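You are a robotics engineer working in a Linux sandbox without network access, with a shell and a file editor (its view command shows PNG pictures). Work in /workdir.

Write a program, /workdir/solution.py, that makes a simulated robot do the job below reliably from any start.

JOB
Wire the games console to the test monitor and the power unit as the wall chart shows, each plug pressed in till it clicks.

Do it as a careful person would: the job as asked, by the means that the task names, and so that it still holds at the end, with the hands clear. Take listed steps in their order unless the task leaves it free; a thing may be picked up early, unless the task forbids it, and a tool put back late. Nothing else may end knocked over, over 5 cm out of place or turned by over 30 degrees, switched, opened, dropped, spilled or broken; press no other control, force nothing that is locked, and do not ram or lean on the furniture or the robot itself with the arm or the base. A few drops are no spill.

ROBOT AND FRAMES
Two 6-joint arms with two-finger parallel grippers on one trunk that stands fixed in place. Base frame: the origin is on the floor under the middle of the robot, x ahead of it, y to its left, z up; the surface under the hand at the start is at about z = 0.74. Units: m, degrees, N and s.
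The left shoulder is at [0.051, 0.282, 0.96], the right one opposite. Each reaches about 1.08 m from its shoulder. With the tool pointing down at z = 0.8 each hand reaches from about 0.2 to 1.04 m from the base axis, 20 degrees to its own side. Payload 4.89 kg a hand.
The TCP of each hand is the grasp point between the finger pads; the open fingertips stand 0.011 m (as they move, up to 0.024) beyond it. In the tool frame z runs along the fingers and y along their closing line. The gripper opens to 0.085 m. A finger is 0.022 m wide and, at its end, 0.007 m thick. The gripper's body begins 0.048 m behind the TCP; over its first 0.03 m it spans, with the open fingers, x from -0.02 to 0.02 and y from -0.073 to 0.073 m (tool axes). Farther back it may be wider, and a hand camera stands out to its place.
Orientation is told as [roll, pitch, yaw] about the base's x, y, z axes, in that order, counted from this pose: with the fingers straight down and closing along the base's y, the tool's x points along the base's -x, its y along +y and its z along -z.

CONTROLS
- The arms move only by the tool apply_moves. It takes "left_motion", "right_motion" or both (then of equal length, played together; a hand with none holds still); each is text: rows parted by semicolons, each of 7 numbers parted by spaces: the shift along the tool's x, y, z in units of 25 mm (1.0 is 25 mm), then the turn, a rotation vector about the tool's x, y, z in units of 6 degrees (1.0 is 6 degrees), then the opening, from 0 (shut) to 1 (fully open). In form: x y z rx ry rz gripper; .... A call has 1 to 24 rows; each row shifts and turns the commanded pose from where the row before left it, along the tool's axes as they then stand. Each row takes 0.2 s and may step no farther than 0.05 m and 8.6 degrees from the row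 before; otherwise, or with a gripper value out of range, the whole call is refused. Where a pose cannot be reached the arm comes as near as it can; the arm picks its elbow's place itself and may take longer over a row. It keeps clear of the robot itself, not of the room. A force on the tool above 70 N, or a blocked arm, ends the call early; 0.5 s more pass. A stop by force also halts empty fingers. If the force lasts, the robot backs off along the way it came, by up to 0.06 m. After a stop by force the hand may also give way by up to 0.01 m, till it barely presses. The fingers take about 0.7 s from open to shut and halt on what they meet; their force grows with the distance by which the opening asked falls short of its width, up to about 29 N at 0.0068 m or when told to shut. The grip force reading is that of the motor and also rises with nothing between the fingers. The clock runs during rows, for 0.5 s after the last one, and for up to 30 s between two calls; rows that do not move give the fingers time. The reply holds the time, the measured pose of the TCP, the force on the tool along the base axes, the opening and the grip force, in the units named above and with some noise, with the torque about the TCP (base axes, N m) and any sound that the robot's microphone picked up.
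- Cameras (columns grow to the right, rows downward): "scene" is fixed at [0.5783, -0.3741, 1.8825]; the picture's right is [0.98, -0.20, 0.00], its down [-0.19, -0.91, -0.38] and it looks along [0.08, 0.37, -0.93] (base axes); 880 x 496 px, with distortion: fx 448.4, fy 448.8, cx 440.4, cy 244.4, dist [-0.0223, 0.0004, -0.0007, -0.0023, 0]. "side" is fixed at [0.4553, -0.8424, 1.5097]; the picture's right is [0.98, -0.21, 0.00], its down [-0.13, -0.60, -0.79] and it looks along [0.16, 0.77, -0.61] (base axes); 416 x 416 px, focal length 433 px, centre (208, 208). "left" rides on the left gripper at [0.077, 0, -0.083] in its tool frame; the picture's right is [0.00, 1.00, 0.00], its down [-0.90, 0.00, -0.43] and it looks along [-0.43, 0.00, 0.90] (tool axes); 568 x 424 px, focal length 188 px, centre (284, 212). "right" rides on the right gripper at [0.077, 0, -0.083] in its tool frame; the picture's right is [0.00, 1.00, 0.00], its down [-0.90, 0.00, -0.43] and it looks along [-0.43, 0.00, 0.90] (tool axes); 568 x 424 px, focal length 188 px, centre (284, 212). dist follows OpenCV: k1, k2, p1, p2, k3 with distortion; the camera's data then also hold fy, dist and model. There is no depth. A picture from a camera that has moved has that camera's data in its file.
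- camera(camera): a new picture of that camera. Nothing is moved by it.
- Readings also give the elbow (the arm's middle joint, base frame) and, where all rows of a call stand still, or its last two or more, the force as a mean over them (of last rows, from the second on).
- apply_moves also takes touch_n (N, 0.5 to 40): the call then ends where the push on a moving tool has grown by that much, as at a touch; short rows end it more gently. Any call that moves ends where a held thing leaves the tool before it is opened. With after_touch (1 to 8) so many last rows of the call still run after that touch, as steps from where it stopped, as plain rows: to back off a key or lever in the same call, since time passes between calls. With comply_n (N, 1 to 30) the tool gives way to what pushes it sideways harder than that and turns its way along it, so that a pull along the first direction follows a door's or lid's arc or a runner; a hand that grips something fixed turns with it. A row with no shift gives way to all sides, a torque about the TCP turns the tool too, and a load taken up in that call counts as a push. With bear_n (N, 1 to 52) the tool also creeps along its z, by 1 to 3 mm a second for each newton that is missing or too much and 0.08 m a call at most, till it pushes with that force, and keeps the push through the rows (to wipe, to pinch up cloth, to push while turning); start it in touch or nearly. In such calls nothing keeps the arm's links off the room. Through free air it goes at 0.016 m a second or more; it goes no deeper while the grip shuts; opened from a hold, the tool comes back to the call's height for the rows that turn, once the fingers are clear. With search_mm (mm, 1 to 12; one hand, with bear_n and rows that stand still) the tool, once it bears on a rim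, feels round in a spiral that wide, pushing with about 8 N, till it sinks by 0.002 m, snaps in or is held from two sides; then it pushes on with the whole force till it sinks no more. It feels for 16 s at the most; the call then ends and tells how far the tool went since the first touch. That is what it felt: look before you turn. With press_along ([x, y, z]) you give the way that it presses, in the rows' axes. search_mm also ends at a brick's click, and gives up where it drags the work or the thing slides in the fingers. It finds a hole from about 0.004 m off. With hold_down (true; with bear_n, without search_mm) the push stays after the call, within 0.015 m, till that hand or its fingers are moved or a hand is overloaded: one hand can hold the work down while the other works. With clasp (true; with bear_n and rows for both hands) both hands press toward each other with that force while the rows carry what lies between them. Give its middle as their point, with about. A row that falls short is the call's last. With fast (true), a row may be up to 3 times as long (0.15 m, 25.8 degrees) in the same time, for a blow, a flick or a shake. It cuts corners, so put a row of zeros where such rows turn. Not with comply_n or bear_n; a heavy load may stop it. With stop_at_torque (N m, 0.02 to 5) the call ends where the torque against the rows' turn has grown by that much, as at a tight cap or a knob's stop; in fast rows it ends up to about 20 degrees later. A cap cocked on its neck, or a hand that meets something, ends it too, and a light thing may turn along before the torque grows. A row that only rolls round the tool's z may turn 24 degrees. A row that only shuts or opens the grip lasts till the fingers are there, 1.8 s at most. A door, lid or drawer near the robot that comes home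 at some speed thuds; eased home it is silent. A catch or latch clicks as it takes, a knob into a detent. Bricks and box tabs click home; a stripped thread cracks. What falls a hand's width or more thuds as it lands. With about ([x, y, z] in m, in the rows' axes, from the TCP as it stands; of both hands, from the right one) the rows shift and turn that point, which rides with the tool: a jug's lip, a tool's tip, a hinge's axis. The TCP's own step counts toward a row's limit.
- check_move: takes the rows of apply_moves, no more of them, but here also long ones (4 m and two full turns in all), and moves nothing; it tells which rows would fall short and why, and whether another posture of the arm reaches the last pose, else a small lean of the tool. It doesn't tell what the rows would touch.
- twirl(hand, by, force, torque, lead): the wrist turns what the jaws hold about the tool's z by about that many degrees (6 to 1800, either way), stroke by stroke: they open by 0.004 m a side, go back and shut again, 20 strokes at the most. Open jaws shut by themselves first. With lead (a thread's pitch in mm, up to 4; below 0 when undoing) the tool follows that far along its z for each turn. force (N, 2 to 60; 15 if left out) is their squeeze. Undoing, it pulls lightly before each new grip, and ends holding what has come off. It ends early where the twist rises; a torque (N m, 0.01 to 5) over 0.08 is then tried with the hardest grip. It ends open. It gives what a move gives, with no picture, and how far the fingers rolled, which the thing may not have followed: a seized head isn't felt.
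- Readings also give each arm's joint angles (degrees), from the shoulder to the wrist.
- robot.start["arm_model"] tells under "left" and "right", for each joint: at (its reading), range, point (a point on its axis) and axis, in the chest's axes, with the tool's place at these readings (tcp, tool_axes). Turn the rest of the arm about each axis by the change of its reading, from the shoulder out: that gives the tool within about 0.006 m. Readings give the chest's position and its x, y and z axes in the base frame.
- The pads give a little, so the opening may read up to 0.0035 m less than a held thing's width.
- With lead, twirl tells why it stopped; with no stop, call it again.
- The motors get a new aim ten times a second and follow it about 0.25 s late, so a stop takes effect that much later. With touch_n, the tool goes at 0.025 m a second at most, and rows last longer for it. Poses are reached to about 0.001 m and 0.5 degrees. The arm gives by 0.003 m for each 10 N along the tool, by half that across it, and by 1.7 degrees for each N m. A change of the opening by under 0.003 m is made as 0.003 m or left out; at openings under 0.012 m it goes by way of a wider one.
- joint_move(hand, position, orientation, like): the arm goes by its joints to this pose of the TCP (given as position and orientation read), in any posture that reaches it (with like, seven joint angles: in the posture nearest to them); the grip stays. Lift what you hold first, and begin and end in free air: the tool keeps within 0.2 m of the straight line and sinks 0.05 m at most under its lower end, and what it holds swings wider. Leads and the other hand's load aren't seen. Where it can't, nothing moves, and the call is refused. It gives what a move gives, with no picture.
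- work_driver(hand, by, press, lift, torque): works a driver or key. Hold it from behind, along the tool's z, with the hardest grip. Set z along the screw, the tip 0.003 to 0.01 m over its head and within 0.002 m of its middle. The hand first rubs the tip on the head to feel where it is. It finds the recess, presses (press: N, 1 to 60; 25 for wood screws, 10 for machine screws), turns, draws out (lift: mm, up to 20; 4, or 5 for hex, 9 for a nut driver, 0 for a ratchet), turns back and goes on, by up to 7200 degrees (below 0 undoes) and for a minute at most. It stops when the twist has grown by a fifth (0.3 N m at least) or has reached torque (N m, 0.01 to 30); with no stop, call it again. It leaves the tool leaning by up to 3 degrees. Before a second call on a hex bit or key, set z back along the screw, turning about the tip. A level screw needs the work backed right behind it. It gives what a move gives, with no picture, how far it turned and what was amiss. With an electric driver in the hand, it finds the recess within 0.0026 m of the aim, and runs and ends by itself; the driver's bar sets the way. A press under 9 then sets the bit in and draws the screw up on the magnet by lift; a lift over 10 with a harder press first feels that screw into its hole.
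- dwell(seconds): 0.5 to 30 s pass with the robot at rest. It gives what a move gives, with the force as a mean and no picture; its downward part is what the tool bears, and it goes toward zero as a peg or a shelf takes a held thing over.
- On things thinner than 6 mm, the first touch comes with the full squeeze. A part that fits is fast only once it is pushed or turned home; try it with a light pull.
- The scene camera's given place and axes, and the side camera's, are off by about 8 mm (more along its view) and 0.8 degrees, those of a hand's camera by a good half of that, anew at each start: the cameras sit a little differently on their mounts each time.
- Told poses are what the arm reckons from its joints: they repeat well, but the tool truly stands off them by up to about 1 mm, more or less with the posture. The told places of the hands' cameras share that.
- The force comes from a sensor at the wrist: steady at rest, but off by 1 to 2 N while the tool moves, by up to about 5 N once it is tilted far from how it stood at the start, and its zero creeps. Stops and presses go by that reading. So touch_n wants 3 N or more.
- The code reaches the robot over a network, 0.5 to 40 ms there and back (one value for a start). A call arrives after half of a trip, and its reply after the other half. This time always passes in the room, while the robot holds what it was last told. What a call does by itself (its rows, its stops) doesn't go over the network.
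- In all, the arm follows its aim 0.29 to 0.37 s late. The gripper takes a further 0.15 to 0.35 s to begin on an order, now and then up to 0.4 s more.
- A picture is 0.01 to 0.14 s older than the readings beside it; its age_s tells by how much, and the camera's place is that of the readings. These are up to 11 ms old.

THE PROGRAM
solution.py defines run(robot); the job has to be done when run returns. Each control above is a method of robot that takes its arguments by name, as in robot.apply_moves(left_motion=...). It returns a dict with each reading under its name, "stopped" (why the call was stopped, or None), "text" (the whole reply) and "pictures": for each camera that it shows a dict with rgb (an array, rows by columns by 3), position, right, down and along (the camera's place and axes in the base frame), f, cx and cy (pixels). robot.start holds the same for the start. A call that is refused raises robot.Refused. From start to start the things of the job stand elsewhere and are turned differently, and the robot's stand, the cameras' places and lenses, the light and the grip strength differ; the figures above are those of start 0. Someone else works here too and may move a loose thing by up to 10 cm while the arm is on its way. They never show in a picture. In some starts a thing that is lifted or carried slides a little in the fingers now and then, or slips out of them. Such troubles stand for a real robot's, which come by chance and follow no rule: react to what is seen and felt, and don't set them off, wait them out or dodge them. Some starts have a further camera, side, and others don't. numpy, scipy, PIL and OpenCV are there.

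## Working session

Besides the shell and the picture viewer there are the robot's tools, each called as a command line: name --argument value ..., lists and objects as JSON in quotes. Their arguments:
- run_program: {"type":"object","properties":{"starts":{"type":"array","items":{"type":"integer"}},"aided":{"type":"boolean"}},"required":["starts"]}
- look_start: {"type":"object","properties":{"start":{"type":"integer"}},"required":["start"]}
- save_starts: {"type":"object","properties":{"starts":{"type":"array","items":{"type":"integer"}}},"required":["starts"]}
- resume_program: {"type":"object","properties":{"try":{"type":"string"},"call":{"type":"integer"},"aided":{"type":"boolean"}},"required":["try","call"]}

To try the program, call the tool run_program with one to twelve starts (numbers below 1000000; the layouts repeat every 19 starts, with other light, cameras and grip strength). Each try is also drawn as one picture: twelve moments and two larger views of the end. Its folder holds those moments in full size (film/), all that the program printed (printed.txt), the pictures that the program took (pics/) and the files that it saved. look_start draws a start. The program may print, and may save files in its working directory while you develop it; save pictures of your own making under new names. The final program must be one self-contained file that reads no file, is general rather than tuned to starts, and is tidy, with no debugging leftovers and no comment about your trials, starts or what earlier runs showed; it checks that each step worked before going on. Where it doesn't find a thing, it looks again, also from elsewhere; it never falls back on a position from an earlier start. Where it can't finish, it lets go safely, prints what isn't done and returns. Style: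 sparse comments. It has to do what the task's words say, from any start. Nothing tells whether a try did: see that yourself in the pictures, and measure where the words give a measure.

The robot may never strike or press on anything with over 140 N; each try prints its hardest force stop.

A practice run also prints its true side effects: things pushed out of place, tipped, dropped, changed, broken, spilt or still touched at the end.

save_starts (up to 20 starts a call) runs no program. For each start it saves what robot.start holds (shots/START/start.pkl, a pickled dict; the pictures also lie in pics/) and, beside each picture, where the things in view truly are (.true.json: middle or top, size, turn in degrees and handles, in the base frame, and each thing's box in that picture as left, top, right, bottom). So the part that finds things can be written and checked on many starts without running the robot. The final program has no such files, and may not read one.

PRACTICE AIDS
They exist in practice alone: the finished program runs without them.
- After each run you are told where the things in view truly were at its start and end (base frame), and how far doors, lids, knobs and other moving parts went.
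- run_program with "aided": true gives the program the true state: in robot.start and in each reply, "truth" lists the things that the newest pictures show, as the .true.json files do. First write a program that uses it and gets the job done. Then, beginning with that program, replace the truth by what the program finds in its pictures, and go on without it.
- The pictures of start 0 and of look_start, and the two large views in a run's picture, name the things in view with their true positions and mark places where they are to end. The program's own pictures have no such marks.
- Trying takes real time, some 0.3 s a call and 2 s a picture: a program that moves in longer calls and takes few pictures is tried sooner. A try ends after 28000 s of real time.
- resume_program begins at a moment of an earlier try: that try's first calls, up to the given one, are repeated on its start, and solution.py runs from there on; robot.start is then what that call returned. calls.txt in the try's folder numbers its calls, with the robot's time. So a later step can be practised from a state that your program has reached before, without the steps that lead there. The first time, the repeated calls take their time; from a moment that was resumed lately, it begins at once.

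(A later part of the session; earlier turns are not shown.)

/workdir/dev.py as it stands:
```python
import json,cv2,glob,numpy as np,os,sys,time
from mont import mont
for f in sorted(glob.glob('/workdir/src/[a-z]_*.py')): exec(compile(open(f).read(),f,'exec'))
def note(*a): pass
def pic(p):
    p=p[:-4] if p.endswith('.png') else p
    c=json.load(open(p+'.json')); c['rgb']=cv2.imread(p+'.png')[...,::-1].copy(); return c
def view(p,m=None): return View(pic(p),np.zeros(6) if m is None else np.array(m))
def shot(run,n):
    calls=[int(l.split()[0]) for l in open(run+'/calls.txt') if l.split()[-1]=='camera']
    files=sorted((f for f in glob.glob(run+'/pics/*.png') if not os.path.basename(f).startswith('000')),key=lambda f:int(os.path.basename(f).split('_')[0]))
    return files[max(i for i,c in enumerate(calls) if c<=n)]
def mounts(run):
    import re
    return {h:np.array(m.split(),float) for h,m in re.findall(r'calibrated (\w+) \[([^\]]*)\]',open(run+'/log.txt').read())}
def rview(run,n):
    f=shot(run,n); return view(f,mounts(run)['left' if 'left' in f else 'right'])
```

```bash
cd /workdir && sed -n 300,600p src/d_job.py; cat src/dev_tail.py; cat ed.py; cat t24.py
```

```text
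        if pressed:
            arm.smear(shift, 4)
            plug.middle, plug.yaw = spot.middle + shift + spot.apart(plug) * heading(spot.yaw), spot.yaw
        self.rise(arm)
        arm.opening = AJAR
        return pressed

    def lay_down(self, arm, plug, taker):
        """Lays the held plug on a free place that the taker reaches."""
        front = min(unit.front[0] for unit in self.units.values())
        over = np.array([front - 0.1, np.clip(arm.position[1], self.middle - 0.3, self.middle + 0.3), TABLE + TRAVEL_HEIGHT])
        while not taker.reaches(over) and abs(over[1] - taker.shoulder[1]) > 0.1:
            over[1] += 0.02 * SIDE[taker.name]
        self.carry(arm, [*arm.position[:2], TABLE + TRAVEL_HEIGHT])
        self.carry(arm, over, [0, 0, np.clip(arm.angles[2], -90, 90)])
        plan = Plan(arm.look(), arm.position, 0.25, self)
        grid = np.mgrid[-0.2:0.05:0.01, -0.16:0.16:0.01].reshape(2, -1).T + arm.position[:2]
        places = np.array([(x, y, TABLE + PLUG_RADIUS) for x, y in grid])
        worth = np.minimum(plan.room(places), 0.035) - 0.08 * np.linalg.norm((places - arm.position)[:, :2], axis=1)
        worth -= [place[0] > front - 0.1 or not (arm.reaches(place) and taker.reaches(place + 0.1 * UP, spare=0.03)) for place in places]
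        place = places[np.argmax(worth)]
        note("laying down", plug.colour, place, worth.max())
        self.carry(arm, [*place[:2], arm.position[2]])
        arm.move([*arm.position[:2], TABLE + TIP - 0.002], step=0.004, touch_n=4)
        arm.move(arm.position + 0.001 * UP)
        plug.middle, plug.yaw = np.append(arm.position[:2], place[2]), wrap(arm.angles[2])
        self.loose.append(plug)
        self.let_go(arm, 0.05)

    def put_away(self, arm, plug, taker):
        arm.rest()
        if arm.holds():
            self.lay_down(arm, plug, taker)
        else:
            note("LOST")
            self.let_go(arm)

    def stance(self, unit, label, side):
        """The hand for a socket, and the roll that it needs to get there."""
        home = unit.socket(label) + 0.02 * UP
        for hand in sorted(HANDS, key=lambda h: -side * SIDE[h]):
            for roll in range(0, 25, 4):
                angles = [-SIDE[hand] * roll, 0, unit.yaw]
                if self.arms[hand].reaches(home, angles):
                    return hand, angles[0]
        return "left" if home[1] > 0 else "right", -np.sign(home[1]) * 24

    def sight(self, arm, unit, label):
        """Measures a socket again with the plug in the hand; gives that view if the unit is still at the rail."""
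        before, inward = unit.socket(label), np.sign(self.middle - unit.socket(label)[1])
        spots = [before - 0.05 * heading(unit.yaw) + (0, inward * aside, 0.057) for aside in (0.075, -0.075, 0.1, -0.1)]
        for spot in filter(arm.reaches, spots):
            if not self.carry(arm, spot, [0, 0, unit.yaw]):
                return None
            view = arm.look()
            if unit.refit(view, label):
                note("socket", unit.name, label, unit.socket(label), (unit.socket(label) - before) * 1000, round(unit.yaw, 1))
                unit.backed = unit.socket(label)[0] > before[0] - 0.005
                return view if unit.backed else None
        unit.backed = False
        return None

    def rock(self, arm, forward, tip, axis):
        """Rocks a plug about its tip while pushing, as a tilted one jams in the socket's mouth."""
        for turn in (3, 3, -6, -3, -3, 6):
            if not arm.clicked and arm.holds():
                arm.press(forward, 24, 1.0, turn * np.array(axis), tip)

    def push_home(self, arm, forward, tip, mouth):
        """Works a plug that touches the socket in, with no more force than it takes; false if it finds no hole."""
        touch, angles = arm.position, arm.angles

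        def sunk():
            return (arm.position - touch) @ forward

        def feel_round():
            arm.ease(forward)
            arm.move(touch - 0.001 * forward, angles)
            arm.press(forward, 20, 0.8, about=tip, search_mm=5)
            note("searched", "travel", ((arm.position - touch) * 1000).round(1), arm.clicked, (arm.reply["stopped"] or "")[30:90])

        arm.press(forward, 15, 1.2)
        note("pressed", "travel", ((arm.position - touch) * 1000).round(1), arm.clicked, arm.reading("ft_force"))
        on_rim = sunk() < 0.0007 and (arm.position - mouth) @ forward < 0.002
        for axis in ((0, 1, 0), (0, 0, 1), (0, 1, 0)):
            if on_rim and not arm.clicked:
                feel_round()
                if sunk() < 0.0015:
                    return False
            if not arm.clicked and arm.has_plug():
                arm.press(forward, 27, 1.4)
                note("harder", "travel", ((arm.position - touch) * 1000).round(1), arm.clicked, arm.reading("ft_force"))
            if not arm.clicked:
                self.rock(arm, forward, tip, axis)
                note("rocked", "travel", ((arm.position - touch) * 1000).round(1), arm.clicked, arm.reading("orientation"))
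            on_rim = sunk() < 0.0015
        return not on_rim

    def thumb_home(self, arm, socket, angles, tip):
        """Takes a plug that is part way in by its strain relief, where the fingers cannot slide, and works it home."""
        forward, left = heading(angles[2]), heading(angles[2] + 90)
        arm.ease(forward)
        socket = socket + ((arm.position + axes(arm.angles) @ tip - socket) @ left) * left
        tip = np.array([-(0.011 + BODY + NOSE), 0, 0.014])
        behind = socket - 0.004 * forward - axes(angles) @ tip
        arm.grip(AJAR)
        if arm.move(behind, angles, step=0.004, touch_n=6):
            arm.grip(0.007)
            arm.move(behind + 0.016 * forward, step=0.001, touch_n=5)
        arm.grip(0)
        if arm.holds():
            for force, axis in ((28, (0, 1, 0)), (36, (0, 0, 1)), (47, (0, 1, 0)), (47, None)):
                if not arm.clicked:
                    arm.press(forward, force, 1.4)
                    note("thumbed", force, ((arm.position - behind) * 1000).round(1), arm.clicked, arm.reading("width"))
                    if axis:
                        self.rock(arm, forward, tip, axis)
        return tip

    def withdraw(self, arm, forward, tip):
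        """Rocks an unlatched plug out of a socket without dragging the unit along."""
        start, angles = arm.position + axes(arm.angles) @ tip, arm.angles
        for pitch in (0, 4, -4, 8, -8, 0):
            turned = angles + (0, pitch, 0)
            arm.move(arm.position + (axes(arm.angles) - axes(turned)) @ tip, turned)
            if arm.move(start - 0.03 * forward - axes(turned) @ tip, step=0.002, touch_n=6):
                return True
        return False

    def seat(self, arm, unit, label, roll, drop):
        """Presses the held plug into a socket; true once it has clicked."""
        colour = unit.sockets[label][0]
        if not (self.carry(arm, [*arm.position[:2], TABLE + TRAVEL_HEIGHT - 0.01])
                and self.carry(arm, unit.socket(label) - 0.13 * heading(unit.yaw) + 0.057 * UP, [0, 0, unit.yaw])):
            return False
        views = [arm.look(), self.sight(arm, unit, label)]
        if views[1] is None:
            return False
        tip, pitch = held_pose(views, colour, drop)
        note("held", "drop %.4f" % drop, tip * 1000, pitch)
        if not 0.022 < -tip[0] < 0.035:
            return False
        forward = heading(unit.yaw)
        angles = Rotation.from_euler("ZXY", [unit.yaw, roll, -pitch], degrees=True).as_euler("xyz", degrees=True)
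        socket = np.append(unit.socket(label)[:2], arm.table + SOCKET_HEIGHT + 0.0003)
        mouth = socket - axes(angles) @ tip
        if not (self.carry(arm, mouth - 0.012 * forward + 0.03 * UP, angles) and self.carry(arm, mouth - 0.008 * forward)):
            return False
        arm.rest()
        arm.clicked = False
        arm.move(mouth - 0.006 * forward, angles)
        entered = False
        if arm.has_plug() and not arm.move(mouth + 0.012 * forward, step=0.001, touch_n=4):
            note("touch", ((arm.position - mouth) * 1000).round(1))
            entered = self.push_home(arm, forward, tip, mouth)
            if entered and not arm.clicked:
                tip = self.thumb_home(arm, socket, [roll, 0, unit.yaw], tip)
        arm.ease(forward)
        if arm.clicked or not self.withdraw(arm, forward, tip) and entered:
            self.let_go(arm)
            unit.seated.add(label)
            return True
        note("withdrawn")
        unit.backed = False
        return False

    def tug(self, arm, plug, label):
        """Draws the held grey plug to the left till its other end is seen to follow, and names the leads."""
        watcher = self.arms["right"]
        self.parked.discard("right")
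        self.carry(arm, arm.position + 0.015 * UP)
        aside = min(arm.position[1] - self.middle - 0.44, -0.05)
        before, start = self.survey(watcher, aside, ["grey"])[1], arm.position
        pull = 0.07
        while plug.lead is None and arm.position[1] < self.middle + 0.47 and self.carry(arm, arm.position + (0, pull, 0)):
            after = self.survey(watcher, aside, ["grey"])[1]
            _, left, come = match_up(before, after, 0.008)
            shifts = sorted(((b.apart(a), b) for a, b in match_up(left, come, arm.position[1] - start[1] + 0.02)[0]
                             if 0.3 < np.linalg.norm((b.middle - arm.position)[:2]) < LEAD_LENGTH + 0.02), key=lambda s: -s[0])
            note("tug", [(round(s, 3), b.middle) for s, b in shifts], len(left), len(come))
            if shifts and shifts[0][0] > max([0.02] + [2 * shift for shift, _ in shifts[1:]]):
                for other in self.loose:
                    if other.colour == "grey":
                        other.lead = OTHER_SUPPLY[label]
                plug.lead = shifts[0][1].lead = label
            elif len(left) != len(come):
                before, start = after, arm.position
            pull = 0.04
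        self.park(watcher)
        return plug.lead == label

    def connect(self, name, label, side, patient=False):
        """Gets a plug into a socket; when patient, it leaves one that lies under another lead for later."""
        unit = self.units[name]
        colour = unit.sockets[label][0]
        awkward = False
        for _ in range(8):
            if label in unit.seated or not (unit.backed or self.back_up(unit)):
                break
            hand, roll = self.stance(unit, label, side)
            plug = self.search(colour, label, side)
            if plug is None:
                break
            picker = "left" if colour == "grey" and plug.lead is None else hand
            over = plug.middle + 0.02 * heading(plug.yaw) + 0.1 * UP
            arm = self.use(picker if self.arms[picker].reaches(over) else HANDS[picker == "left"])
            note("== ", name, label, hand, roll, "by", arm.name)
            plug, plan = self.inspect(arm, plug)
            if plug is None or self.choose(colour, label, side, any_end=True) is not plug:
                continue
            lean = self.lean(plug)
            if lean is None:
                if not self.pull_out(arm, plug, plan, awkward or plan.covered(plug)):
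                    break
                continue
            if awkward or self.overhung(arm, plug, plan):
                if patient:
                    break
                awkward = False
                if self.pull_out(arm, plug, plan, True):
                    continue
            drop = self.take(arm, plug, lean, max(plan.neighbours(plug)) > 25)
            if drop is None:
                awkward = plug in self.loose
                continue
            known = colour != "grey" or plug.lead == label or arm.name == "left" and self.tug(arm, plug, label)
            if not (known and arm.name == hand and drop < TIP - 0.001 and self.seat(arm, unit, label, roll, drop)):
                self.put_away(arm, plug, self.arms[hand if known else "left"])
        return label in unit.seated

    def shaded(self, unit, label, side):
        """How much the cord from a socket would hang over other loose plugs."""
        path = [unit.socket(label) - out * heading(unit.yaw) - side * aside * heading(unit.yaw + 90)
                for out, aside in ((0.02, 0), (0.05, 0), (0.08, 0.01), (0.11, 0.03), (0.13, 0.06), (0.15, 0.1))]
        gaps = [min(np.linalg.norm((p.middle - point)[:2]) for point in path) for p in self.loose if p.colour != unit.sockets[label][0]]
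        return sum(np.exp(-(gap / 0.035) ** 2) for gap in gaps)

    def wire_phono(self, name, side):
        unit = self.units[name]
        waiting = [label for label in PHONO if label not in unit.seated]
        for patient in (True, False):
            todo, waiting = waiting, []
            while todo:
                label = min(todo, key=lambda l: self.shaded(unit, l, side) + side * unit.socket(l)[1])
                todo.remove(label)
                if not self.connect(name, label, side, patient and bool(todo or waiting)):
                    waiting.append(label)

    def wire_supply(self):
        for name, label in (("console", "9 V"), ("monitor", "12 V")):
            if self.connect(name, label, 1):
                self.connect("power unit", label, -1)

    def review(self):
        """Looks at all the sockets, and counts those that show their hole as free again."""
        for unit in sorted(self.units.values(), key=lambda u: -u.front[1]):
            arm = self.use("left" if unit.front[1] > 0 else "right")
            self.rise(arm, 0.15)
            arm.face(unit.front, 0.2, 0.22)
            empty = unit.sightings(arm.look(), 0.008, unit.seated)
            note("review", unit.name, list(empty))
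            unit.seated -= set(empty)

    def missing(self):
        return [f"{name} {label}" for name, unit in self.units.items() for label in unit.free()]

    def prepare(self):
        """Finds and measures the units and sets them against the rail; false if that fails."""
        if not (self.find_units() and self.calibrate(self.use("left"), ("console", "monitor"))
                and self.calibrate(self.use("right"), ("monitor", "power unit"))):
            return False
        for name in ("power unit", "monitor", "console"):
            self.back_up(self.units[name])
        self.rail = max(unit.front[0] for unit in self.units.values())
        return True

    def wire(self):
        """The inner sockets go first, so that no cord hangs over the plugs that are still loose."""
        self.duds = []
        for hand in HANDS:
            for aside in (0.14, 0.29):
                self.survey(self.use(hand), SIDE[hand] * aside)
        self.wire_phono("monitor", -1)
        self.wire_supply()
        self.wire_phono("console", 1)
        self.review()


def run(robot):
    bench = Bench(robot)
    if bench.prepare():
        for _ in range(3):
            if bench.missing():
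                bench.wire()
    for arm in bench.arms.values():
        bench.park(arm)
    print("missing", bench.missing())


np.set_printoptions(precision=4, suppress=True, linewidth=200)
_state = {"n": 0, "clock": 0.0, "robot": None}


def note(*args):
    with open("log.txt", "a") as f:
        print("[%d %.0fs]" % (_state["n"], _state["clock"]), *args, file=f)


class _Spy:
    def __init__(self, robot):
        self._r, self.start, self.Refused = robot, robot.start, robot.Refused
        _state["robot"] = self
        self.truth = []

    def __getattr__(self, name):
        def call(**kw):
            if _state["clock"] > 1900:
                raise SystemExit("dev time cap")
            reply = getattr(self._r, name)(**kw)
            _state["n"] += 1
            _state["clock"] = reply.get("clock", _state["clock"])
            if reply.get("truth"):
                self.truth = reply["truth"]
                if name == "camera":
                    import json
                    json.dump(reply["truth"], open("truth_%03d.json" % _state["n"], "w"))
            text = reply.get("text", "")
            if "heard" in text:
                note("  heard:", text.partition("heard")[2].split("\n")[0][:60])
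            if reply.get("stopped") and "touch_n" not in kw:
                note("  stopped:", reply["stopped"])
            return reply
        return call


_run = run


def run(robot):
    try:
        _run(_Spy(robot))
    except SystemExit as e:
        print(e)
class Ed:
    def __init__(s,p): s.p='/workdir/src/'+p; s.s=open(s.p).read()
    def sub(s,a,b,new):
        i=s.s.index(a); j=s.s.index(b,i) if b else len(s.s); s.s=s.s[:i]+new+s.s[j:]; s.w()
    def rep(s,a,b):
        assert s.s.count(a)==1,(a,s.s.count(a)); s.s=s.s.replace(a,b); s.w()
    def w(s): open(s.p,'w').write(s.s)
A,B,C,D=(Ed(p) for p in ('a_base.py','b_units.py','c_plugs.py','d_job.py'))
from t22 import *
from scipy.special import logsumexp
F=pickle.load(open('v/hf.pkl','rb'))
sub=(slice(None,None,2),slice(None))
def mk(c,f,kind):
    st=f[0]; L=st.mean(-1); C=np.linalg.norm(st-L[...,None],axis=-1); N=np.linalg.norm(st,axis=-1)
    X=[]; idx=[0,1,2,3,4]
    if kind=='base': X=[np.sqrt(N[i]).mean(0) for i in idx]
    if kind=='lc': X=[np.sqrt(g[i]).mean(0) for i in idx for g in (abs(L),C)]
    if kind=='signed': X=[np.sqrt(g[i]).mean(0) for i in idx for g in (np.maximum(L,0),np.maximum(-L,0),C)]
    if kind=='diff': X=[np.sqrt(g[i]).mean(0) for i in idx for g in (abs(L),C)]+[np.sqrt(np.linalg.norm(st[i,0]-st[i,1],axis=-1)) for i in idx]
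    if kind=='all': X=[np.sqrt(g[i]).mean(0) for i in range(10) for g in (np.maximum(L,0),np.maximum(-L,0),C)]+[np.sqrt(np.linalg.norm(st[i,0]-st[i,1],axis=-1)) for i in range(10)]
    X+=[-np.abs(ahead-0.0035)*100,-np.abs(pitch)*(c['drop']<0.021),-np.abs(pitch)*(c['drop']>=0.021)]
    X=np.array(X)[(slice(None),)+sub].reshape(len(X),-1).T; tip=f[1][sub].reshape(-1,3)*1000; p=np.degrees(pitch[sub]).ravel()
    return X.astype(np.float32),-0.5*(((tip[:,0]-c['tip'][0]-0.6)/1.0)**2+((p-c['tp'])/1.5)**2),tip,p
def fit(D):
    def f(w):
        l=0;g=0
        for X,t,_,_ in D:
            s=X@w; a=logsumexp(s); b=logsumexp(s+t); l+=a-b; g=g+(np.exp(s-a)-np.exp(s+t-b))@X
        return l+0.02*w@w,g+0.04*w
    return optimize.minimize(f,np.zeros(D[0][0].shape[1]),jac=True,method='L-BFGS-B').x
starts=np.array([int(c['run'].split('start')[1]) for c in cs]); fold=np.searchsorted(np.unique(starts),starts)%4
for kind in ('base','lc','signed','diff','all'):
    D=[mk(c,f,kind) for c,f in zip(cs,F)]; E=np.zeros((len(D),3))
    for k in range(4):
        w=fit([d for d,q in zip(D,fold) if q!=k])
        for j in np.where(fold==k)[0]:
            X,_,tip,p=D[j]; i=np.argmax(X@w); c=cs[j]; E[j]=(tip[i,0]-c['tip'][0],tip[i,2]-c['tip'][2],p[i]-c['tp'])
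    print(kind,'bad p %d z %d x %d'%((abs(E[:,2])>4).sum(),(abs(E[:,1])>2).sum(),(abs(E[:,0])>3).sum()),E.mean(0).round(1),E.std(0).round(2))
    print('   ',[(c['run'].split('start')[1],c['n'],c['tp'],int(e[2])) for c,e in zip(cs,E) if abs(e[2])>4]); 
    if kind!='all': print('   w',fit(D).round(1))
```

```bash
cd /workdir; cat t22.py; ls runs | tail -30; cat lg.py sh.py summ.py
```

```text
from dev import *
import pickle,itertools
cs=pickle.load(open('v/held.pkl','rb'))
ahead, pitch = np.meshgrid(np.arange(-0.004, 0.0141, 0.00025), np.radians(np.arange(-16, 27)), indexing="ij")
zero = np.zeros_like(pitch)
along, top = np.stack([-np.cos(pitch), zero, np.sin(pitch)], -1), np.stack([-np.sin(pitch), zero, -np.cos(pitch)], -1)
arc = np.radians(np.arange(-40, 41, 10))[:, None, None, None]
def feats(c):
    views=[rview(c['run'],n) for n in (c['n0'],c['n'])]
    middle = np.stack([-ahead, zero, c['drop'] - 0.009 * np.abs(np.sin(pitch))], -1)
    hr=HOLE_RADIUS[c['colour']]-0.0004
    out=[]
    for place,radius in [(r[0],r[1]) for r in RIMS]+[(NOSE,hr),(NOSE+0.003,hr),(NOSE+0.0055,hr),(NOSE+0.008,hr),(NOSE+0.011,hr),(BODY+0.004,hr)]:
        rim = middle + place * along + radius * (np.cos(arc) * top + np.sin(arc) * np.array([0, 1, 0]))
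        st=[]
        for view in views:
            before, behind = (np.log(view.sample(view.tcp + (rim + (shift, 0, 0)).reshape(len(arc), -1, 3) @ view.tool.T)[0] + 20) for shift in (-0.0006, 0.0006))
            st.append((before - behind).mean(0).reshape(*pitch.shape,3))
        out.append(st)
    return np.array(out,np.float32),middle+NOSE*along
if __name__=='__main__':
    pickle.dump([feats(c) for c in cs],open('v/hf.pkl','wb'))
012_start7
013_start5
014_start5
015_start1
015_start5
016_start1
017_start1
018_start1
019_start1
020_start0
020_start1
020_start17
020_start2
020_start4
020_start8
021_start8
022_start0
023_start0
024_start10
024_start11
024_start13
024_start15
024_start17
024_start2
024_start3
024_start4
024_start6
024_start7
024_start8
024_start9
import sys,re
t=open(sys.argv[1]+'/log.txt').read()
t=re.sub(r'np\.float64\(([^)]*)\)',r'\1',t).replace('array','').replace("'",'')
t=re.sub(r'(\d\.\d{4})\d+',r'\1',t); t=re.sub(r' +',' ',t)
pat=sys.argv[2] if len(sys.argv)>2 else ''
for l in t.split('\n'):
    if re.search(pat,l): print(l[:int(sys.argv[3]) if len(sys.argv)>3 else 170])
from dev import *
ims=[]
for a in sys.argv[2:]:
    if ':' in a:
        st,a=a.split(':'); run='runs/%s_start%s'%(sys.argv[1],st)
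    im=cv2.imread(shot(run,int(a)))[:340].copy(); cv2.putText(im,st+':'+a,(3,14),0,0.5,(0,0,255),1); ims.append(im)
mont(ims,min(3,len(ims)),'v/a.png')
import sys,glob,re
for run in sorted(glob.glob('runs/'+sys.argv[1]+'*'),key=lambda r:int(r.split('start')[1])):
    t=open(run+'/log.txt').read()
    c=lambda p:len(re.findall(p,t))
    print(run[5:],open(run+'/calls.txt').read().split('\n')[-2].split()[1],'snap',c('snap'),'tries',c('== '),*['%s=%d'%(k.split()[0],c(k)) for k in ('searched','harder','rocked','withdrawn','laying','pulling','blocked','LOST','thud','seek','carry ended','stopped: .*limit','higher') if c(k)],open(run+'/printed.txt').read().strip()[-90:])
```

```bash
cd /workdir && python3 summ.py 024; python3 lg.py runs/024_start6 '==|tug|pinch|carry|laying|pulling|found.*\(g' 230 | sed -n 1,90p
```

```text
024_start2 1254.7 snap 9 tries 34 searched=1 harder=8 rocked=3 laying=3 pulling=5 blocked=4 missing ['power unit 9 V']
024_start3 788.0 snap 10 tries 13 searched=1 harder=7 pulling=1 blocked=1 missing []
024_start4 1903.2 snap 8 tries 37 searched=2 harder=8 rocked=2 pulling=7 blocked=7 dev time cap
024_start6 1699.1 snap 6 tries 26 searched=1 harder=6 rocked=2 laying=12 pulling=1 blocked=2 carry=3 missing ['console 9 V', 'monitor 12 V', 'power unit 9 V', 'power unit 12 V']
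024_start7 1544.3 snap 9 tries 24 searched=3 harder=9 rocked=5 withdrawn=1 laying=7 pulling=3 blocked=3 LOST=1 seek=24 missing ['console L']
024_start8 999.1 snap 10 tries 26 harder=7 rocked=1 laying=1 pulling=5 blocked=6 missing []
024_start9 910.6 snap 10 tries 13 searched=1 harder=10 rocked=4 laying=1 missing []
024_start10 860.7 snap 10 tries 17 harder=10 laying=1 blocked=2 missing []
024_start11 775.9 snap 10 tries 11 searched=1 harder=7 rocked=2 missing []
024_start13 926.8 snap 10 tries 13 searched=2 harder=9 rocked=1 laying=1 missing []
024_start15 948.5 snap 10 tries 15 searched=2 harder=8 rocked=1 laying=2 pulling=1 LOST=1 seek=1 carry=1 missing []
024_start17 909.9 snap 10 tries 13 searched=3 harder=9 rocked=4 pulling=1 blocked=1 missing []
[118 182s] found [(y, ([0.707, 0.354]), 88, 0.94), (w, ([0.578, 0.295]), 92, 0.85), (g, ([0.615, 0.223]), 54, 0.87), (g, ([0.657, 0.205]), 84, 0.87)]
[121 187s] found [(y, ([0.706, 0.352]), 88, 0.94), (w, ([0.578, 0.293]), 92, 0.83), (r, ([0.538, 0.358]), 92, 0.94), (g, ([0.614, 0.223]), 54, 0.78)]
[125 196s] found [(y, ([ 0.711, -0.16 ]), -92, 0.95), (w, ([ 0.595, -0.221]), -92, 0.84), (r, ([ 0.58 , -0.147]), -76, 0.93), (g, ([ 0.563, -0.014]), 92, 0.7)]
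[128 201s] found [(y, ([ 0.711, -0.16 ]), -92, 0.94), (w, ([ 0.595, -0.22 ]), -92, 0.84), (r, ([ 0.58 , -0.147]), -76, 0.92), (g, ([ 0.612, -0.306]), -96, 0.86), (g, ([ 0.584, -0.268]), -84, 0.8)]
[128 201s] == monitor L right 0.0 by right
[140 218s] pinched roll 0 touch 0.0028 width 0.0116 table 0.7400
[161 260s] == monitor R right 0.0 by right
[170 276s] pinched roll 0 touch -0.0003 width 0.0116 table 0.7397
[191 315s] == monitor VIDEO right 0.0 by right
[194 319s] found [(y, ([ 0.721, -0.158]), -106, 0.94), (g, ([ 0.719, -0.099]), -154, 0.8)]
[200 330s] pinched roll 0 touch 0.0001 width 0.0116 table 0.7398
[227 399s] == console 9 V left -0.0 by left
[230 403s] found [(g, ([0.657, 0.205]), 84, 0.83), (g, ([0.583, 0.272]), 82, 0.82)]
[230 403s] == console 9 V left -0.0 by left
[233 407s] found [(g, ([0.583, 0.27 ]), 80, 0.84), (g, ([0.656, 0.204]), 84, 0.8)]
[239 418s] pinched roll 0 touch 0.0041 width 0.0120 table 0.7400
[244 425s] found [(g, ([ 0.724, -0.095]), -144, 0.91), (g, ([ 0.612, -0.307]), -94, 0.87)]
[248 431s] found [(g, ([ 0.719, -0.101]), -124, 0.91), (g, ([ 0.613, -0.307]), -94, 0.87)]
[248 431s] tug [] 0 0
[252 436s] found [(g, ([ 0.612, -0.307]), -96, 0.87), (g, ([ 0.711, -0.098]), -102, 0.83)]
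[252 436s] tug [(0.013, ([ 0.7111, -0.0984, 0.746 ]))] 1 1
[256 442s] found [(g, ([ 0.613, -0.306]), -94, 0.88)]
[256 442s] tug [] 1 0
[260 447s] found [(g, ([ 0.612, -0.306]), -96, 0.87)]
[260 447s] tug [] 0 0
[264 452s] found [(g, ([ 0.613, -0.306]), -94, 0.88)]
[264 452s] tug [] 0 0
[268 457s] found [(g, ([ 0.612, -0.306]), -96, 0.88)]
[268 457s] tug [] 0 0
[274 475s] laying down grey [0.6488 0.3471 0.746 ] 0.0303
[280 488s] == console 9 V left -0.0 by left
[283 490s] found [(y, ([0.695, 0.382]), 126, 0.92), (w, ([0.567, 0.4 ]), 78, 0.85), (r, ([0.538, 0.369]), 86, 0.91), (g, ([0.649, 0.356]), 50, 0.88)]
[286 495s] found [(w, ([0.567, 0.399]), 78, 0.86), (r, ([0.537, 0.369]), 88, 0.92), (g, ([0.649, 0.355]), 50, 0.88), (g, ([0.657, 0.202]), -96, 0.8)]
[292 507s] pinched roll 0 touch 0.0005 width 0.0124 table 0.7405
[301 521s] tug [] 0 0
[305 526s] tug [] 0 0
[309 531s] tug [] 0 0
[313 536s] tug [] 0 0
[319 554s] laying down grey [0.6893 0.2869 0.746 ] 0.0309
[325 567s] == console 9 V left -0.0 by left
[328 570s] found [(r, ([0.534, 0.397]), 116, 0.91), (g, ([0.691, 0.294]), 18, 0.9), (g, ([0.658, 0.203]), 86, 0.74)]
[331 575s] found [(y, ([0.694, 0.386]), 128, 0.91), (w, ([0.567, 0.442]), 102, 0.76), (r, ([0.535, 0.396]), 116, 0.91), (g, ([0.691, 0.295]), 20, 0.91), (g, ([0.657, 0.204]), 88, 0.78)]
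[337 588s] pinched roll 0 touch -0.0003 width 0.0116 table 0.7402
[346 601s] tug [] 0 0
[350 606s] tug [] 0 0
[354 611s] tug [] 0 0
[358 616s] tug [] 0 0
[362 621s] tug [] 0 0
[368 639s] laying down grey [0.6885 0.2961 0.746 ] 0.0310
[374 651s] == console 9 V left -0.0 by left
[377 654s] found [(y, ([0.694, 0.386]), 128, 0.91), (w, ([0.568, 0.444]), 106, 0.77), (r, ([0.539, 0.397]), 114, 0.91), (g, ([0.69 , 0.299]), -8, 0.9), (g, ([0.657, 0.202]), 88, 0.78)]
[380 659s] found [(y, ([0.695, 0.386]), 128, 0.92), (g, ([0.691, 0.3 ]), -6, 0.87), (g, ([0.657, 0.202]), 88, 0.78)]
[386 671s] pinched roll 0 touch 0.0000 width 0.0116 table 0.7402
[395 684s] tug [] 0 0
[399 689s] tug [] 0 0
[403 694s] tug [] 0 0
[407 700s] tug [] 0 0
[411 705s] tug [] 0 0
[417 723s] laying down grey [0.6882 0.2959 0.746 ] 0.0312
[423 735s] == console 9 V left -0.0 by left
[426 738s] found [(y, ([0.699, 0.393]), 138, 0.91), (g, ([0.694, 0.299]), -46, 0.86)]
[429 743s] found [(y, ([0.698, 0.393]), 138, 0.92), (g, ([0.694, 0.3 ]), -42, 0.84), (g, ([0.659, 0.203]), 94, 0.71)]
[435 755s] pinched roll 0 touch 0.0000 width 0.0124 table 0.7402
[444 768s] tug [] 0 0
[448 773s] tug [] 0 0
[452 778s] tug [] 0 0
[456 783s] tug [] 0 0
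[460 788s] tug [] 0 0
[466 807s] laying down grey [0.6804 0.3572 0.746 ] 0.0300
[472 819s] == console 9 V left -0.0 by left
[475 822s] found [(y, ([0.7 , 0.395]), 144, 0.84), (g, ([0.683, 0.361]), -110, 0.77), (g, ([0.661, 0.203]), -58, 0.68)]
[478 828s] found [(y, ([0.699, 0.395]), 144, 0.88), (w, ([0.569, 0.445]), 102, 0.73), (r, ([0.523, 0.378]), 116, 0.89), (g, ([0.681, 0.36 ]), -108, 0.73)]
[484 839s] pinched roll 0 touch 0.0004 width 0.0124 table 0.7406
[493 853s] tug [] 0 0
[497 858s] tug [] 0 0
[501 863s] tug [] 0 0
[507 881s] laying down grey [0.6789 0.3766 0.746 ] 0.0278
[513 894s] == console 9 V left -0.0 by left
[516 896s] found [(y, ([0.697, 0.411]), 146, 0.8), (w, ([0.572, 0.443]), 112, 0.73), (r, ([0.525, 0.377]), 118, 0.88), (g, ([0.675, 0.378]), -140, 0.78)]
[519 901s] found [(y, ([0.696, 0.413]), 144, 0.8), (w, ([0.571, 0.442]), 112, 0.67), (r, ([0.523, 0.378]), 122, 0.86), (g, ([0.674, 0.377]), -138, 0.8)]
[525 913s] pinched roll 0 touch -0.0004 width 0.0124 table 0.7402
[534 926s] tug [] 0 0
[538 932s] tug [] 0 0
[542 937s] tug [] 0 0
[548 955s] laying down grey [0.6983 0.3663 0.746 ] 0.0319
[554 967s] == monitor 12 V left -0.0 by left
[557 970s] found [(y, ([0.701, 0.43 ]), 140, 0.76), (w, ([0.575, 0.439]), 116, 0.71), (g, ([0.694, 0.37 ]), -156, 0.83)]
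[560 975s] found [(y, ([0.7 , 0.43]), 140, 0.83), (g, ([0.692, 0.37 ]), -156, 0.83), (g, ([0.66 , 0.206]), 176, 0.72)]
[566 987s] pinched roll 0 touch 0.0000 width 0.0124 table 0.7402
[575 1000s] tug [] 0 0
```

```bash
cd /workdir && python3 lg.py runs/024_start2 '==|tug|pinch|carry|laying|pulling|held|snap|blocked' 150 | awk 'NR>28' | head -90
```

```text
[297 508s] == power unit 9 V right 0.0 by right
[304 520s] blocked at 0.0065
[307 524s] == power unit 9 V right 0.0 by right
[310 525s] pulling out grey at [ 0.6203 -0.1567 0.746 ] [0, 0, -49.9999] cost 3.5703 of 84 buried True
[316 539s] == power unit 9 V right 0.0 by right
[328 555s] pinched roll 0 touch -0.0001 width 0.0120 table 0.7403
[336 571s] held drop 0.0195 [-21.5965 0. 22.645 ] 14.0
[341 577s] laying down grey [ 0.6812 -0.168 0.746 ] 0.0321
[349 592s] == monitor 12 V left -0.0 by left
[358 608s] pinched roll 0 touch -0.0001 width 0.0116 table 0.7399
[366 634s] held drop 0.0195 [-25.9966 0. 19.7269] 1.0
[373 648s] heard: : snap
[380 658s] == power unit 12 V right 0.0 by right
[386 666s] == power unit 12 V right 0.0 by right
[395 679s] pinched roll 0 touch -0.0001 width 0.0116 table 0.7402
[406 705s] held drop 0.0195 [-26.75 0. 19.5 ] 0.0
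[413 719s] heard: : snap
[420 728s] == console L left -0.0 by left
[429 744s] pinched roll 0 touch -0.0002 width 0.0116 table 0.7397
[437 760s] held drop 0.0195 [-25. 0. 19.5] 0.0
[447 779s] heard: : snap
[453 785s] == console R left -0.0 by left
[465 802s] pinched roll 0 touch 0.0042 width 0.0116 table 0.7397
[473 818s] held drop 0.0225 [-24.9698 0. 20.8776] -3.0000
[483 845s] stopped: stopped in row 4 (left hand): it sank and bears again, or is held from two sides; the commanded pose is now the measured one
[483 845s] searched travel [4.4 1. 2. ] False it sank and bears again, or is held from two sides; the comm
[484 847s] heard: : snap
[492 856s] == console VIDEO left -0.0 by left
[501 870s] pinched roll 0 touch 0.0002 width 0.0116 table 0.7399
[509 886s] held drop 0.0195 [-23.4698 0. 20.1804] 3.0000
[517 901s] heard: : snap
[547 948s] == power unit 9 V right 0.0 by right
[556 963s] pinched roll 0 touch 0.0001 width 0.0116 table 0.7403
[564 978s] held drop 0.0195 [-20.4232 0. 23.5172] 18.0
[569 983s] laying down grey [ 0.6999 -0.1773 0.746 ] 0.0318
[575 995s] == power unit 9 V right 0.0 by right
[582 1006s] blocked at 0.0076
[585 1009s] == power unit 9 V right 0.0 by right
[591 1014s] pulling out grey at [ 0.6064 -0.0906 0.746 ] [0, 0, -78.0] cost 14.0 of 84 buried True
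[597 1030s] == power unit 9 V right 0.0 by right
[609 1051s] == power unit 9 V right 0.0 by right
[616 1063s] blocked at 0.0071
[619 1066s] == power unit 9 V right 0.0 by right
[622 1068s] pulling out grey at [ 0.6128 -0.0888 0.746 ] [0, 0, -60.0000] cost 14.0 of 84 buried True
[628 1084s] == power unit 9 V right 0.0 by right
[634 1092s] == power unit 9 V right 0.0 by right
[669 1152s] == power unit 9 V right 0.0 by right
[675 1161s] == power unit 9 V right 0.0 by right
[684 1180s] == power unit 9 V right 0.0 by right
[687 1187s] == power unit 9 V right 0.0 by right
[693 1200s] == power unit 9 V right 0.0 by right
[699 1209s] == power unit 9 V right 0.0 by right
[705 1219s] == power unit 9 V right 0.0 by right
[711 1227s] == power unit 9 V right 0.0 by right
```

```bash
cd /workdir && python3 lg.py runs/024_start2 '' 210 | awk -F'[][ ]' '$2>=597 && $2<=700' | head -50; python3 sh.py 024 2:600 2:603 2:612 2:631 2:672 2:687
```

```text
[597 1030s] == power unit 9 V right 0.0 by right
[600 1032s] found [(g9 V, ([0.621, 0.054]), 56, 0.69)]
[603 1039s] found [(g, ([ 0.62 , -0.099]), -60, 0.71)]
[606 1046s] found []
[609 1051s] found [(g, ([ 0.658, -0.138]), -34, 0.82)]
[609 1051s] == power unit 9 V right 0.0 by right
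[612 1055s] found [(g9 V, ([ 0.659, -0.138]), -32, 0.76)]
[612 1055s] neighbours 0 16 covered False
[616 1063s] blocked at 0.0071
[619 1066s] == power unit 9 V right 0.0 by right
[622 1068s] found [(g9 V, ([ 0.661, -0.139]), -40, 0.76)]
[622 1068s] pulling out grey at [ 0.6128 -0.0888 0.746 ] [0, 0, -60.0000] cost 14.0 of 84 buried True
[626 1078s] on the cord 0.0036
[628 1084s] == power unit 9 V right 0.0 by right
[631 1086s] found []
[634 1092s] found [(g, ([ 0.613, -0.139]), -46, 0.75), (g, ([ 0.622, -0.259]), -50, 0.69)]
[634 1092s] == power unit 9 V right 0.0 by right
[637 1096s] found [(g, ([ 0.579, -0.087]), -66, 0.7)]
[640 1100s] found [(g, ([0.599, 0.003]), -92, 0.75)]
[643 1104s] found [(g, ([0.611, 0.12 ]), 70, 0.71)]
[648 1116s] review console []
[652 1124s] review monitor []
[655 1127s] review power unit []
[659 1133s] found []
[662 1138s] found []
[666 1148s] found [(g, ([ 0.613, -0.141]), -46, 0.73)]
[669 1152s] found [(g, ([ 0.613, -0.14 ]), -46, 0.75), (g, ([ 0.624, -0.261]), -48, 0.68)]
[669 1152s] == power unit 9 V right 0.0 by right
[672 1156s] found []
[675 1161s] found [(g, ([ 0.613, -0.14 ]), -48, 0.76)]
[675 1161s] == power unit 9 V right 0.0 by right
[678 1164s] found [(g9 V, ([ 0.614, -0.249]), 128, 0.69)]
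[681 1172s] found [(g, ([ 0.642, -0.091]), 42, 0.71), (g9 V, ([ 0.625, -0.262]), -46, 0.68)]
[684 1180s] found [(g, ([ 0.613, -0.137]), -48, 0.73), (g9 V, ([ 0.615, -0.251]), 134, 0.69)]
[684 1180s] == power unit 9 V right 0.0 by right
[687 1187s] found []
[687 1187s] == power unit 9 V right 0.0 by right
[690 1192s] found []
[693 1200s] found [(g, ([ 0.613, -0.14 ]), -46, 0.75), (g, ([ 0.622, -0.258]), -50, 0.7)]
[693 1200s] == power unit 9 V right 0.0 by right
[696 1204s] found []
[699 1209s] found [(g, ([ 0.613, -0.14 ]), -48, 0.76), (g, ([ 0.624, -0.26 ]), -46, 0.69)]
[699 1209s] == power unit 9 V right 0.0 by right
```

View /workdir/v/a.png

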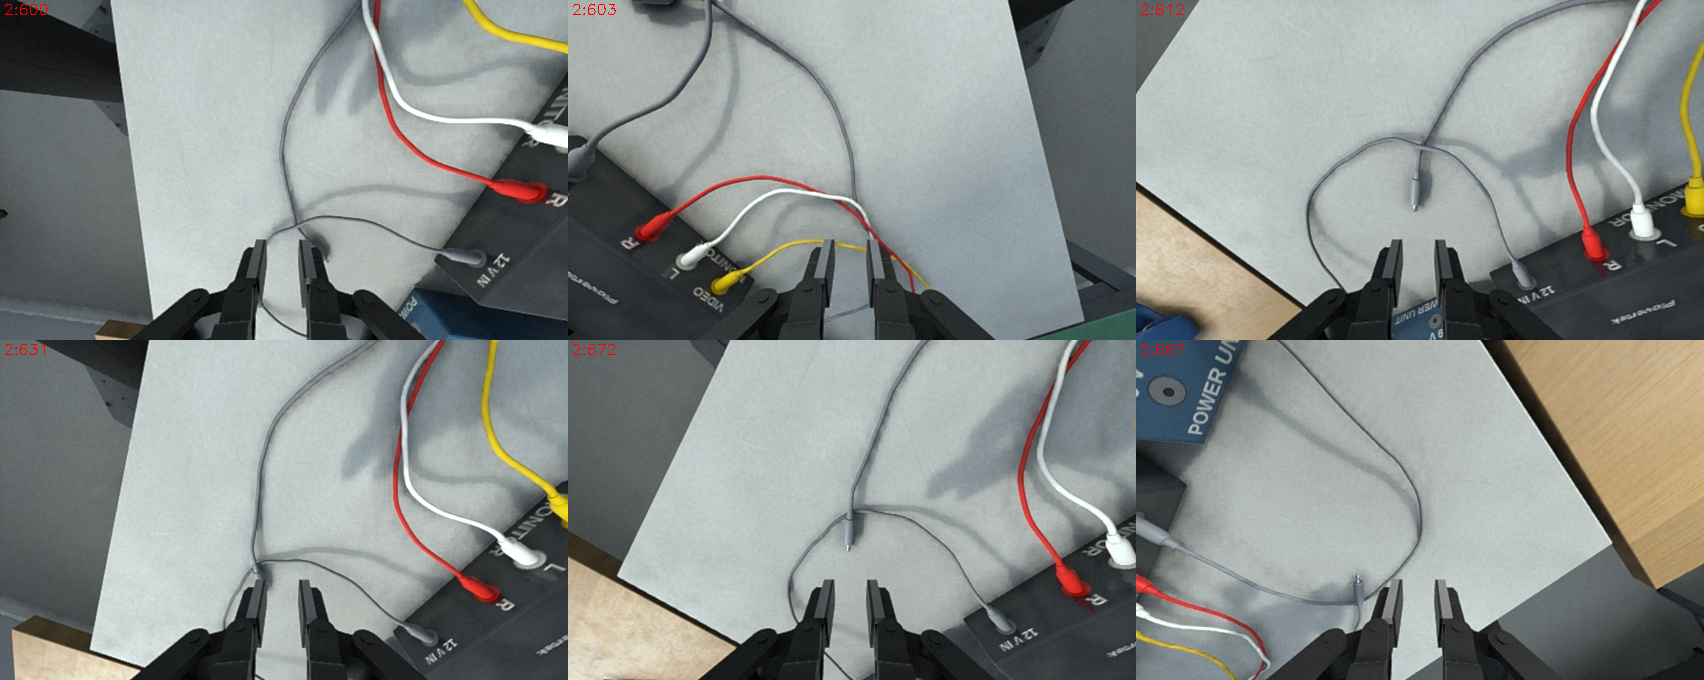

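```bash
cd /workdir && python3 lg.py runs/024_start4 '==|tug|pinch|carry|laying|pulling|held|snap|blocked|neighb' 150 | head -60
```

```text
[128 185s] == monitor L right 0.0 by right
[154 228s] == monitor L right 0.0 by right
[160 236s] == monitor L right 0.0 by right
[164 245s] == monitor L right 0.0 by right
[191 291s] == monitor L right 0.0 by right
[217 331s] == monitor L right 0.0 by right
[224 345s] neighbours 135 99 covered False
[227 348s] == monitor VIDEO right 0.0 by right
[230 353s] pulling out yellow at [ 0.777 -0.2815 0.746 ] [0, -10, 0] cost 5.0 of 40 buried False
[236 369s] == monitor VIDEO right 0.0 by right
[239 373s] neighbours 0 0 covered False
[245 383s] pinched roll 0 touch -0.0007 width 0.0115 table 0.7393
[253 405s] held drop 0.0195 [-25.4866 0. 19.9537] 2.0
[264 434s] stopped: stopped in row 4 (right hand): it sank and bears again, or is held from two sides; the commanded pose is now the measured one
[264 434s] searched travel [ 4.8 -2. -1.2] False it sank and bears again, or is held from two sides; the com
[266 438s] heard: : snap
[271 443s] == monitor R right 0.0 by right
[274 447s] neighbours 0 108 covered False
[283 459s] pinched roll 0 touch 0.0026 width 0.0115 table 0.7393
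[291 479s] held drop 0.0209 [-26.9966 0. 21.1269] 1.0
[301 498s] heard: : snap
[306 503s] == monitor L right 0.0 by right
[333 548s] == monitor L right 0.0 by right
[342 564s] == monitor L right 0.0 by right
[345 567s] neighbours 63 0 covered False
[354 580s] pinched roll 0 touch 0.0024 width 0.0115 table 0.7393
[362 600s] held drop 0.0207 [-26.25 0. 20.7 ] 0.0
[372 625s] stopped: stopped in row 4 (right hand): it sank and bears again, or is held from two sides; the commanded pose is now the measured one
[372 625s] searched travel [ 4.4 -2.5 0.7] False it sank and bears again, or is held from two sides; the com
[373 627s] heard: : snap
[380 638s] == console 9 V left -0.0 by left
[383 642s] neighbours 0 0 covered False
[389 654s] pinched roll 0 touch 0.0003 width 0.0115 table 0.7403
[398 667s] tug [(0.058, ([ 0.5301, -0.272 , 0.746 ]))] 1 1
[406 689s] held drop 0.0195 [-25.2466 0. 19.7269] 1.0
[413 703s] heard: : snap
[420 712s] == power unit 9 V right 0.0 by right
[423 717s] neighbours 1 0 covered False
[429 727s] pinched roll 0 touch 0.0004 width 0.0115 table 0.7397
[437 746s] held drop 0.0195 [-27.75 0. 19.5 ] 0.0
[444 759s] heard: : snap
[451 769s] == monitor 12 V left -24.0 by left
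[454 774s] neighbours 0 0 covered False
[460 786s] pinched roll 0 touch -0.0002 width 0.0115 table 0.7401
[468 810s] held drop 0.0195 [-26.25 0. 19.5 ] 0.0
[475 824s] heard: : snap
[483 835s] == power unit 12 V right 0.0 by right
[489 842s] neighbours 0 0 covered False
[495 853s] pinched roll 0 touch -0.0002 width 0.0115 table 0.7395
[503 870s] held drop 0.0195 [-28.7466 0. 18.959 ] -1.0
[510 884s] heard: : snap
[517 894s] == console R left -0.0 by left
[523 901s] neighbours 54 0 covered False
[529 909s] blocked at 0.0114
[532 913s] == console R left -0.0 by left
[535 915s] == console VIDEO left -0.0 by left
[538 919s] pulling out yellow at [0.7807 0.2012 0.746 ] [0, -10, 0] cost 11.0312 of 12 buried False
[544 936s] == console VIDEO left -0.0 by left
[547 940s] neighbours 0 0 covered False
[553 951s] pinched roll 0 touch 0.0001 width 0.0115 table 0.7402
```

```bash
cd /workdir && python3 lg.py runs/024_start4 '==|tug|pinch|carry|laying|pulling|held|snap|blocked|neighb' 150 | sed -n 61,100p;  python3 lg.py runs/024_start4 'found' 190 | awk -F'[][ ]' '$2>=118 && $2<=230' | cut -c1-170 | head -14; python3 sh.py 024 4:128 4:131 4:224 4:520 4:535 4:579
```

```text
[561 967s] held drop 0.0195 [-24.2466 0. 19.7269] 1.0
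[568 981s] heard: : snap
[573 987s] == console L left -0.0 by left
[576 991s] neighbours 0 51 covered False
[582 1000s] blocked at 0.0114
[585 1003s] == console L left -0.0 by left
[588 1005s] == console R left -0.0 by left
[591 1008s] neighbours 19 0 covered False
[594 1014s] blocked at 0.0113
[597 1017s] == console R left -0.0 by left
[600 1019s] pulling out red at [0.5509 0.13 0.746 ] [0, 0, 92.0] cost 24.0 of 60 buried True
[607 1037s] == console R left -0.0 by left
[610 1040s] neighbours 170 0 covered False
[616 1049s] blocked at 0.0117
[619 1052s] == console R left -0.0 by left
[622 1054s] pulling out red at [0.5279 0.0141 0.746 ] [0, 0, 71.9999] cost 28.6406 of 60 buried True
[629 1071s] == console R left -0.0 by left
[632 1073s] neighbours 176 0 covered False
[638 1082s] blocked at 0.0116
[641 1086s] == console R left -0.0 by left
[644 1088s] pulling out red at [ 0.4865 -0.1009 0.746 ] [0, 0, 72.0] cost 32.0 of 60 buried True
[651 1104s] == console R left -0.0 by left
[654 1107s] neighbours 170 0 covered False
[660 1116s] blocked at 0.0116
[663 1119s] == console R left -0.0 by left
[666 1121s] pulling out red at [ 0.4617 -0.166 0.746 ] [0, 0, 93.9999] cost 305.0625 of 60 buried True
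[672 1136s] == console L left -0.0 by left
[675 1140s] == console L left -0.0 by left
[678 1143s] == console L left -0.0 by left
[681 1146s] == console L left -0.0 by left
[687 1152s] neighbours 0 166 covered False
[693 1163s] blocked at 0.0116
[696 1166s] == console L left -0.0 by left
[699 1168s] pulling out white at [ 0.4662 -0.2053 0.746 ] [0, 0, 75.9999] cost 285.3789 of 6 buried True
[705 1181s] == console L left -0.0 by left
[791 1309s] == console R left -0.0 by left
[118 172s] found []
[121 175s] found [(w, ([0.552, 0.233]), 90, 0.89)]
[124 178s] found []
[128 185s] found [(w, ([ 0.541, -0.729]), 170, 0.66), (w, ([ 0.505, -0.74 ]), 112, 0.65)]
[131 191s] found []
[134 196s] found []
[137 199s] found []
[140 204s] found []
[144 212s] found []
[147 216s] found [(w, ([0.552, 0.234]), 90, 0.89)]
[150 220s] found []
[154 228s] found [(w, ([ 0.549, -0.729]), 2, 0.71), (w, ([ 0.514, -0.751]), -56, 0.69)]
[157 233s] found [(w, ([ 0.581, -0.711]), 4, 0.6), (w, ([ 0.584, -0.776]), -92, 0.59), (g, ([ 0.573, -0.76 ]), -126, 0.7)]
[160 236s] found [(w, ([ 0.523, -0.735]), 170, 0.62), (w, ([ 0.574, -0.713]), 6, 0.61), (w, ([ 0.695, -0.824]), 12, 0.6)]
```

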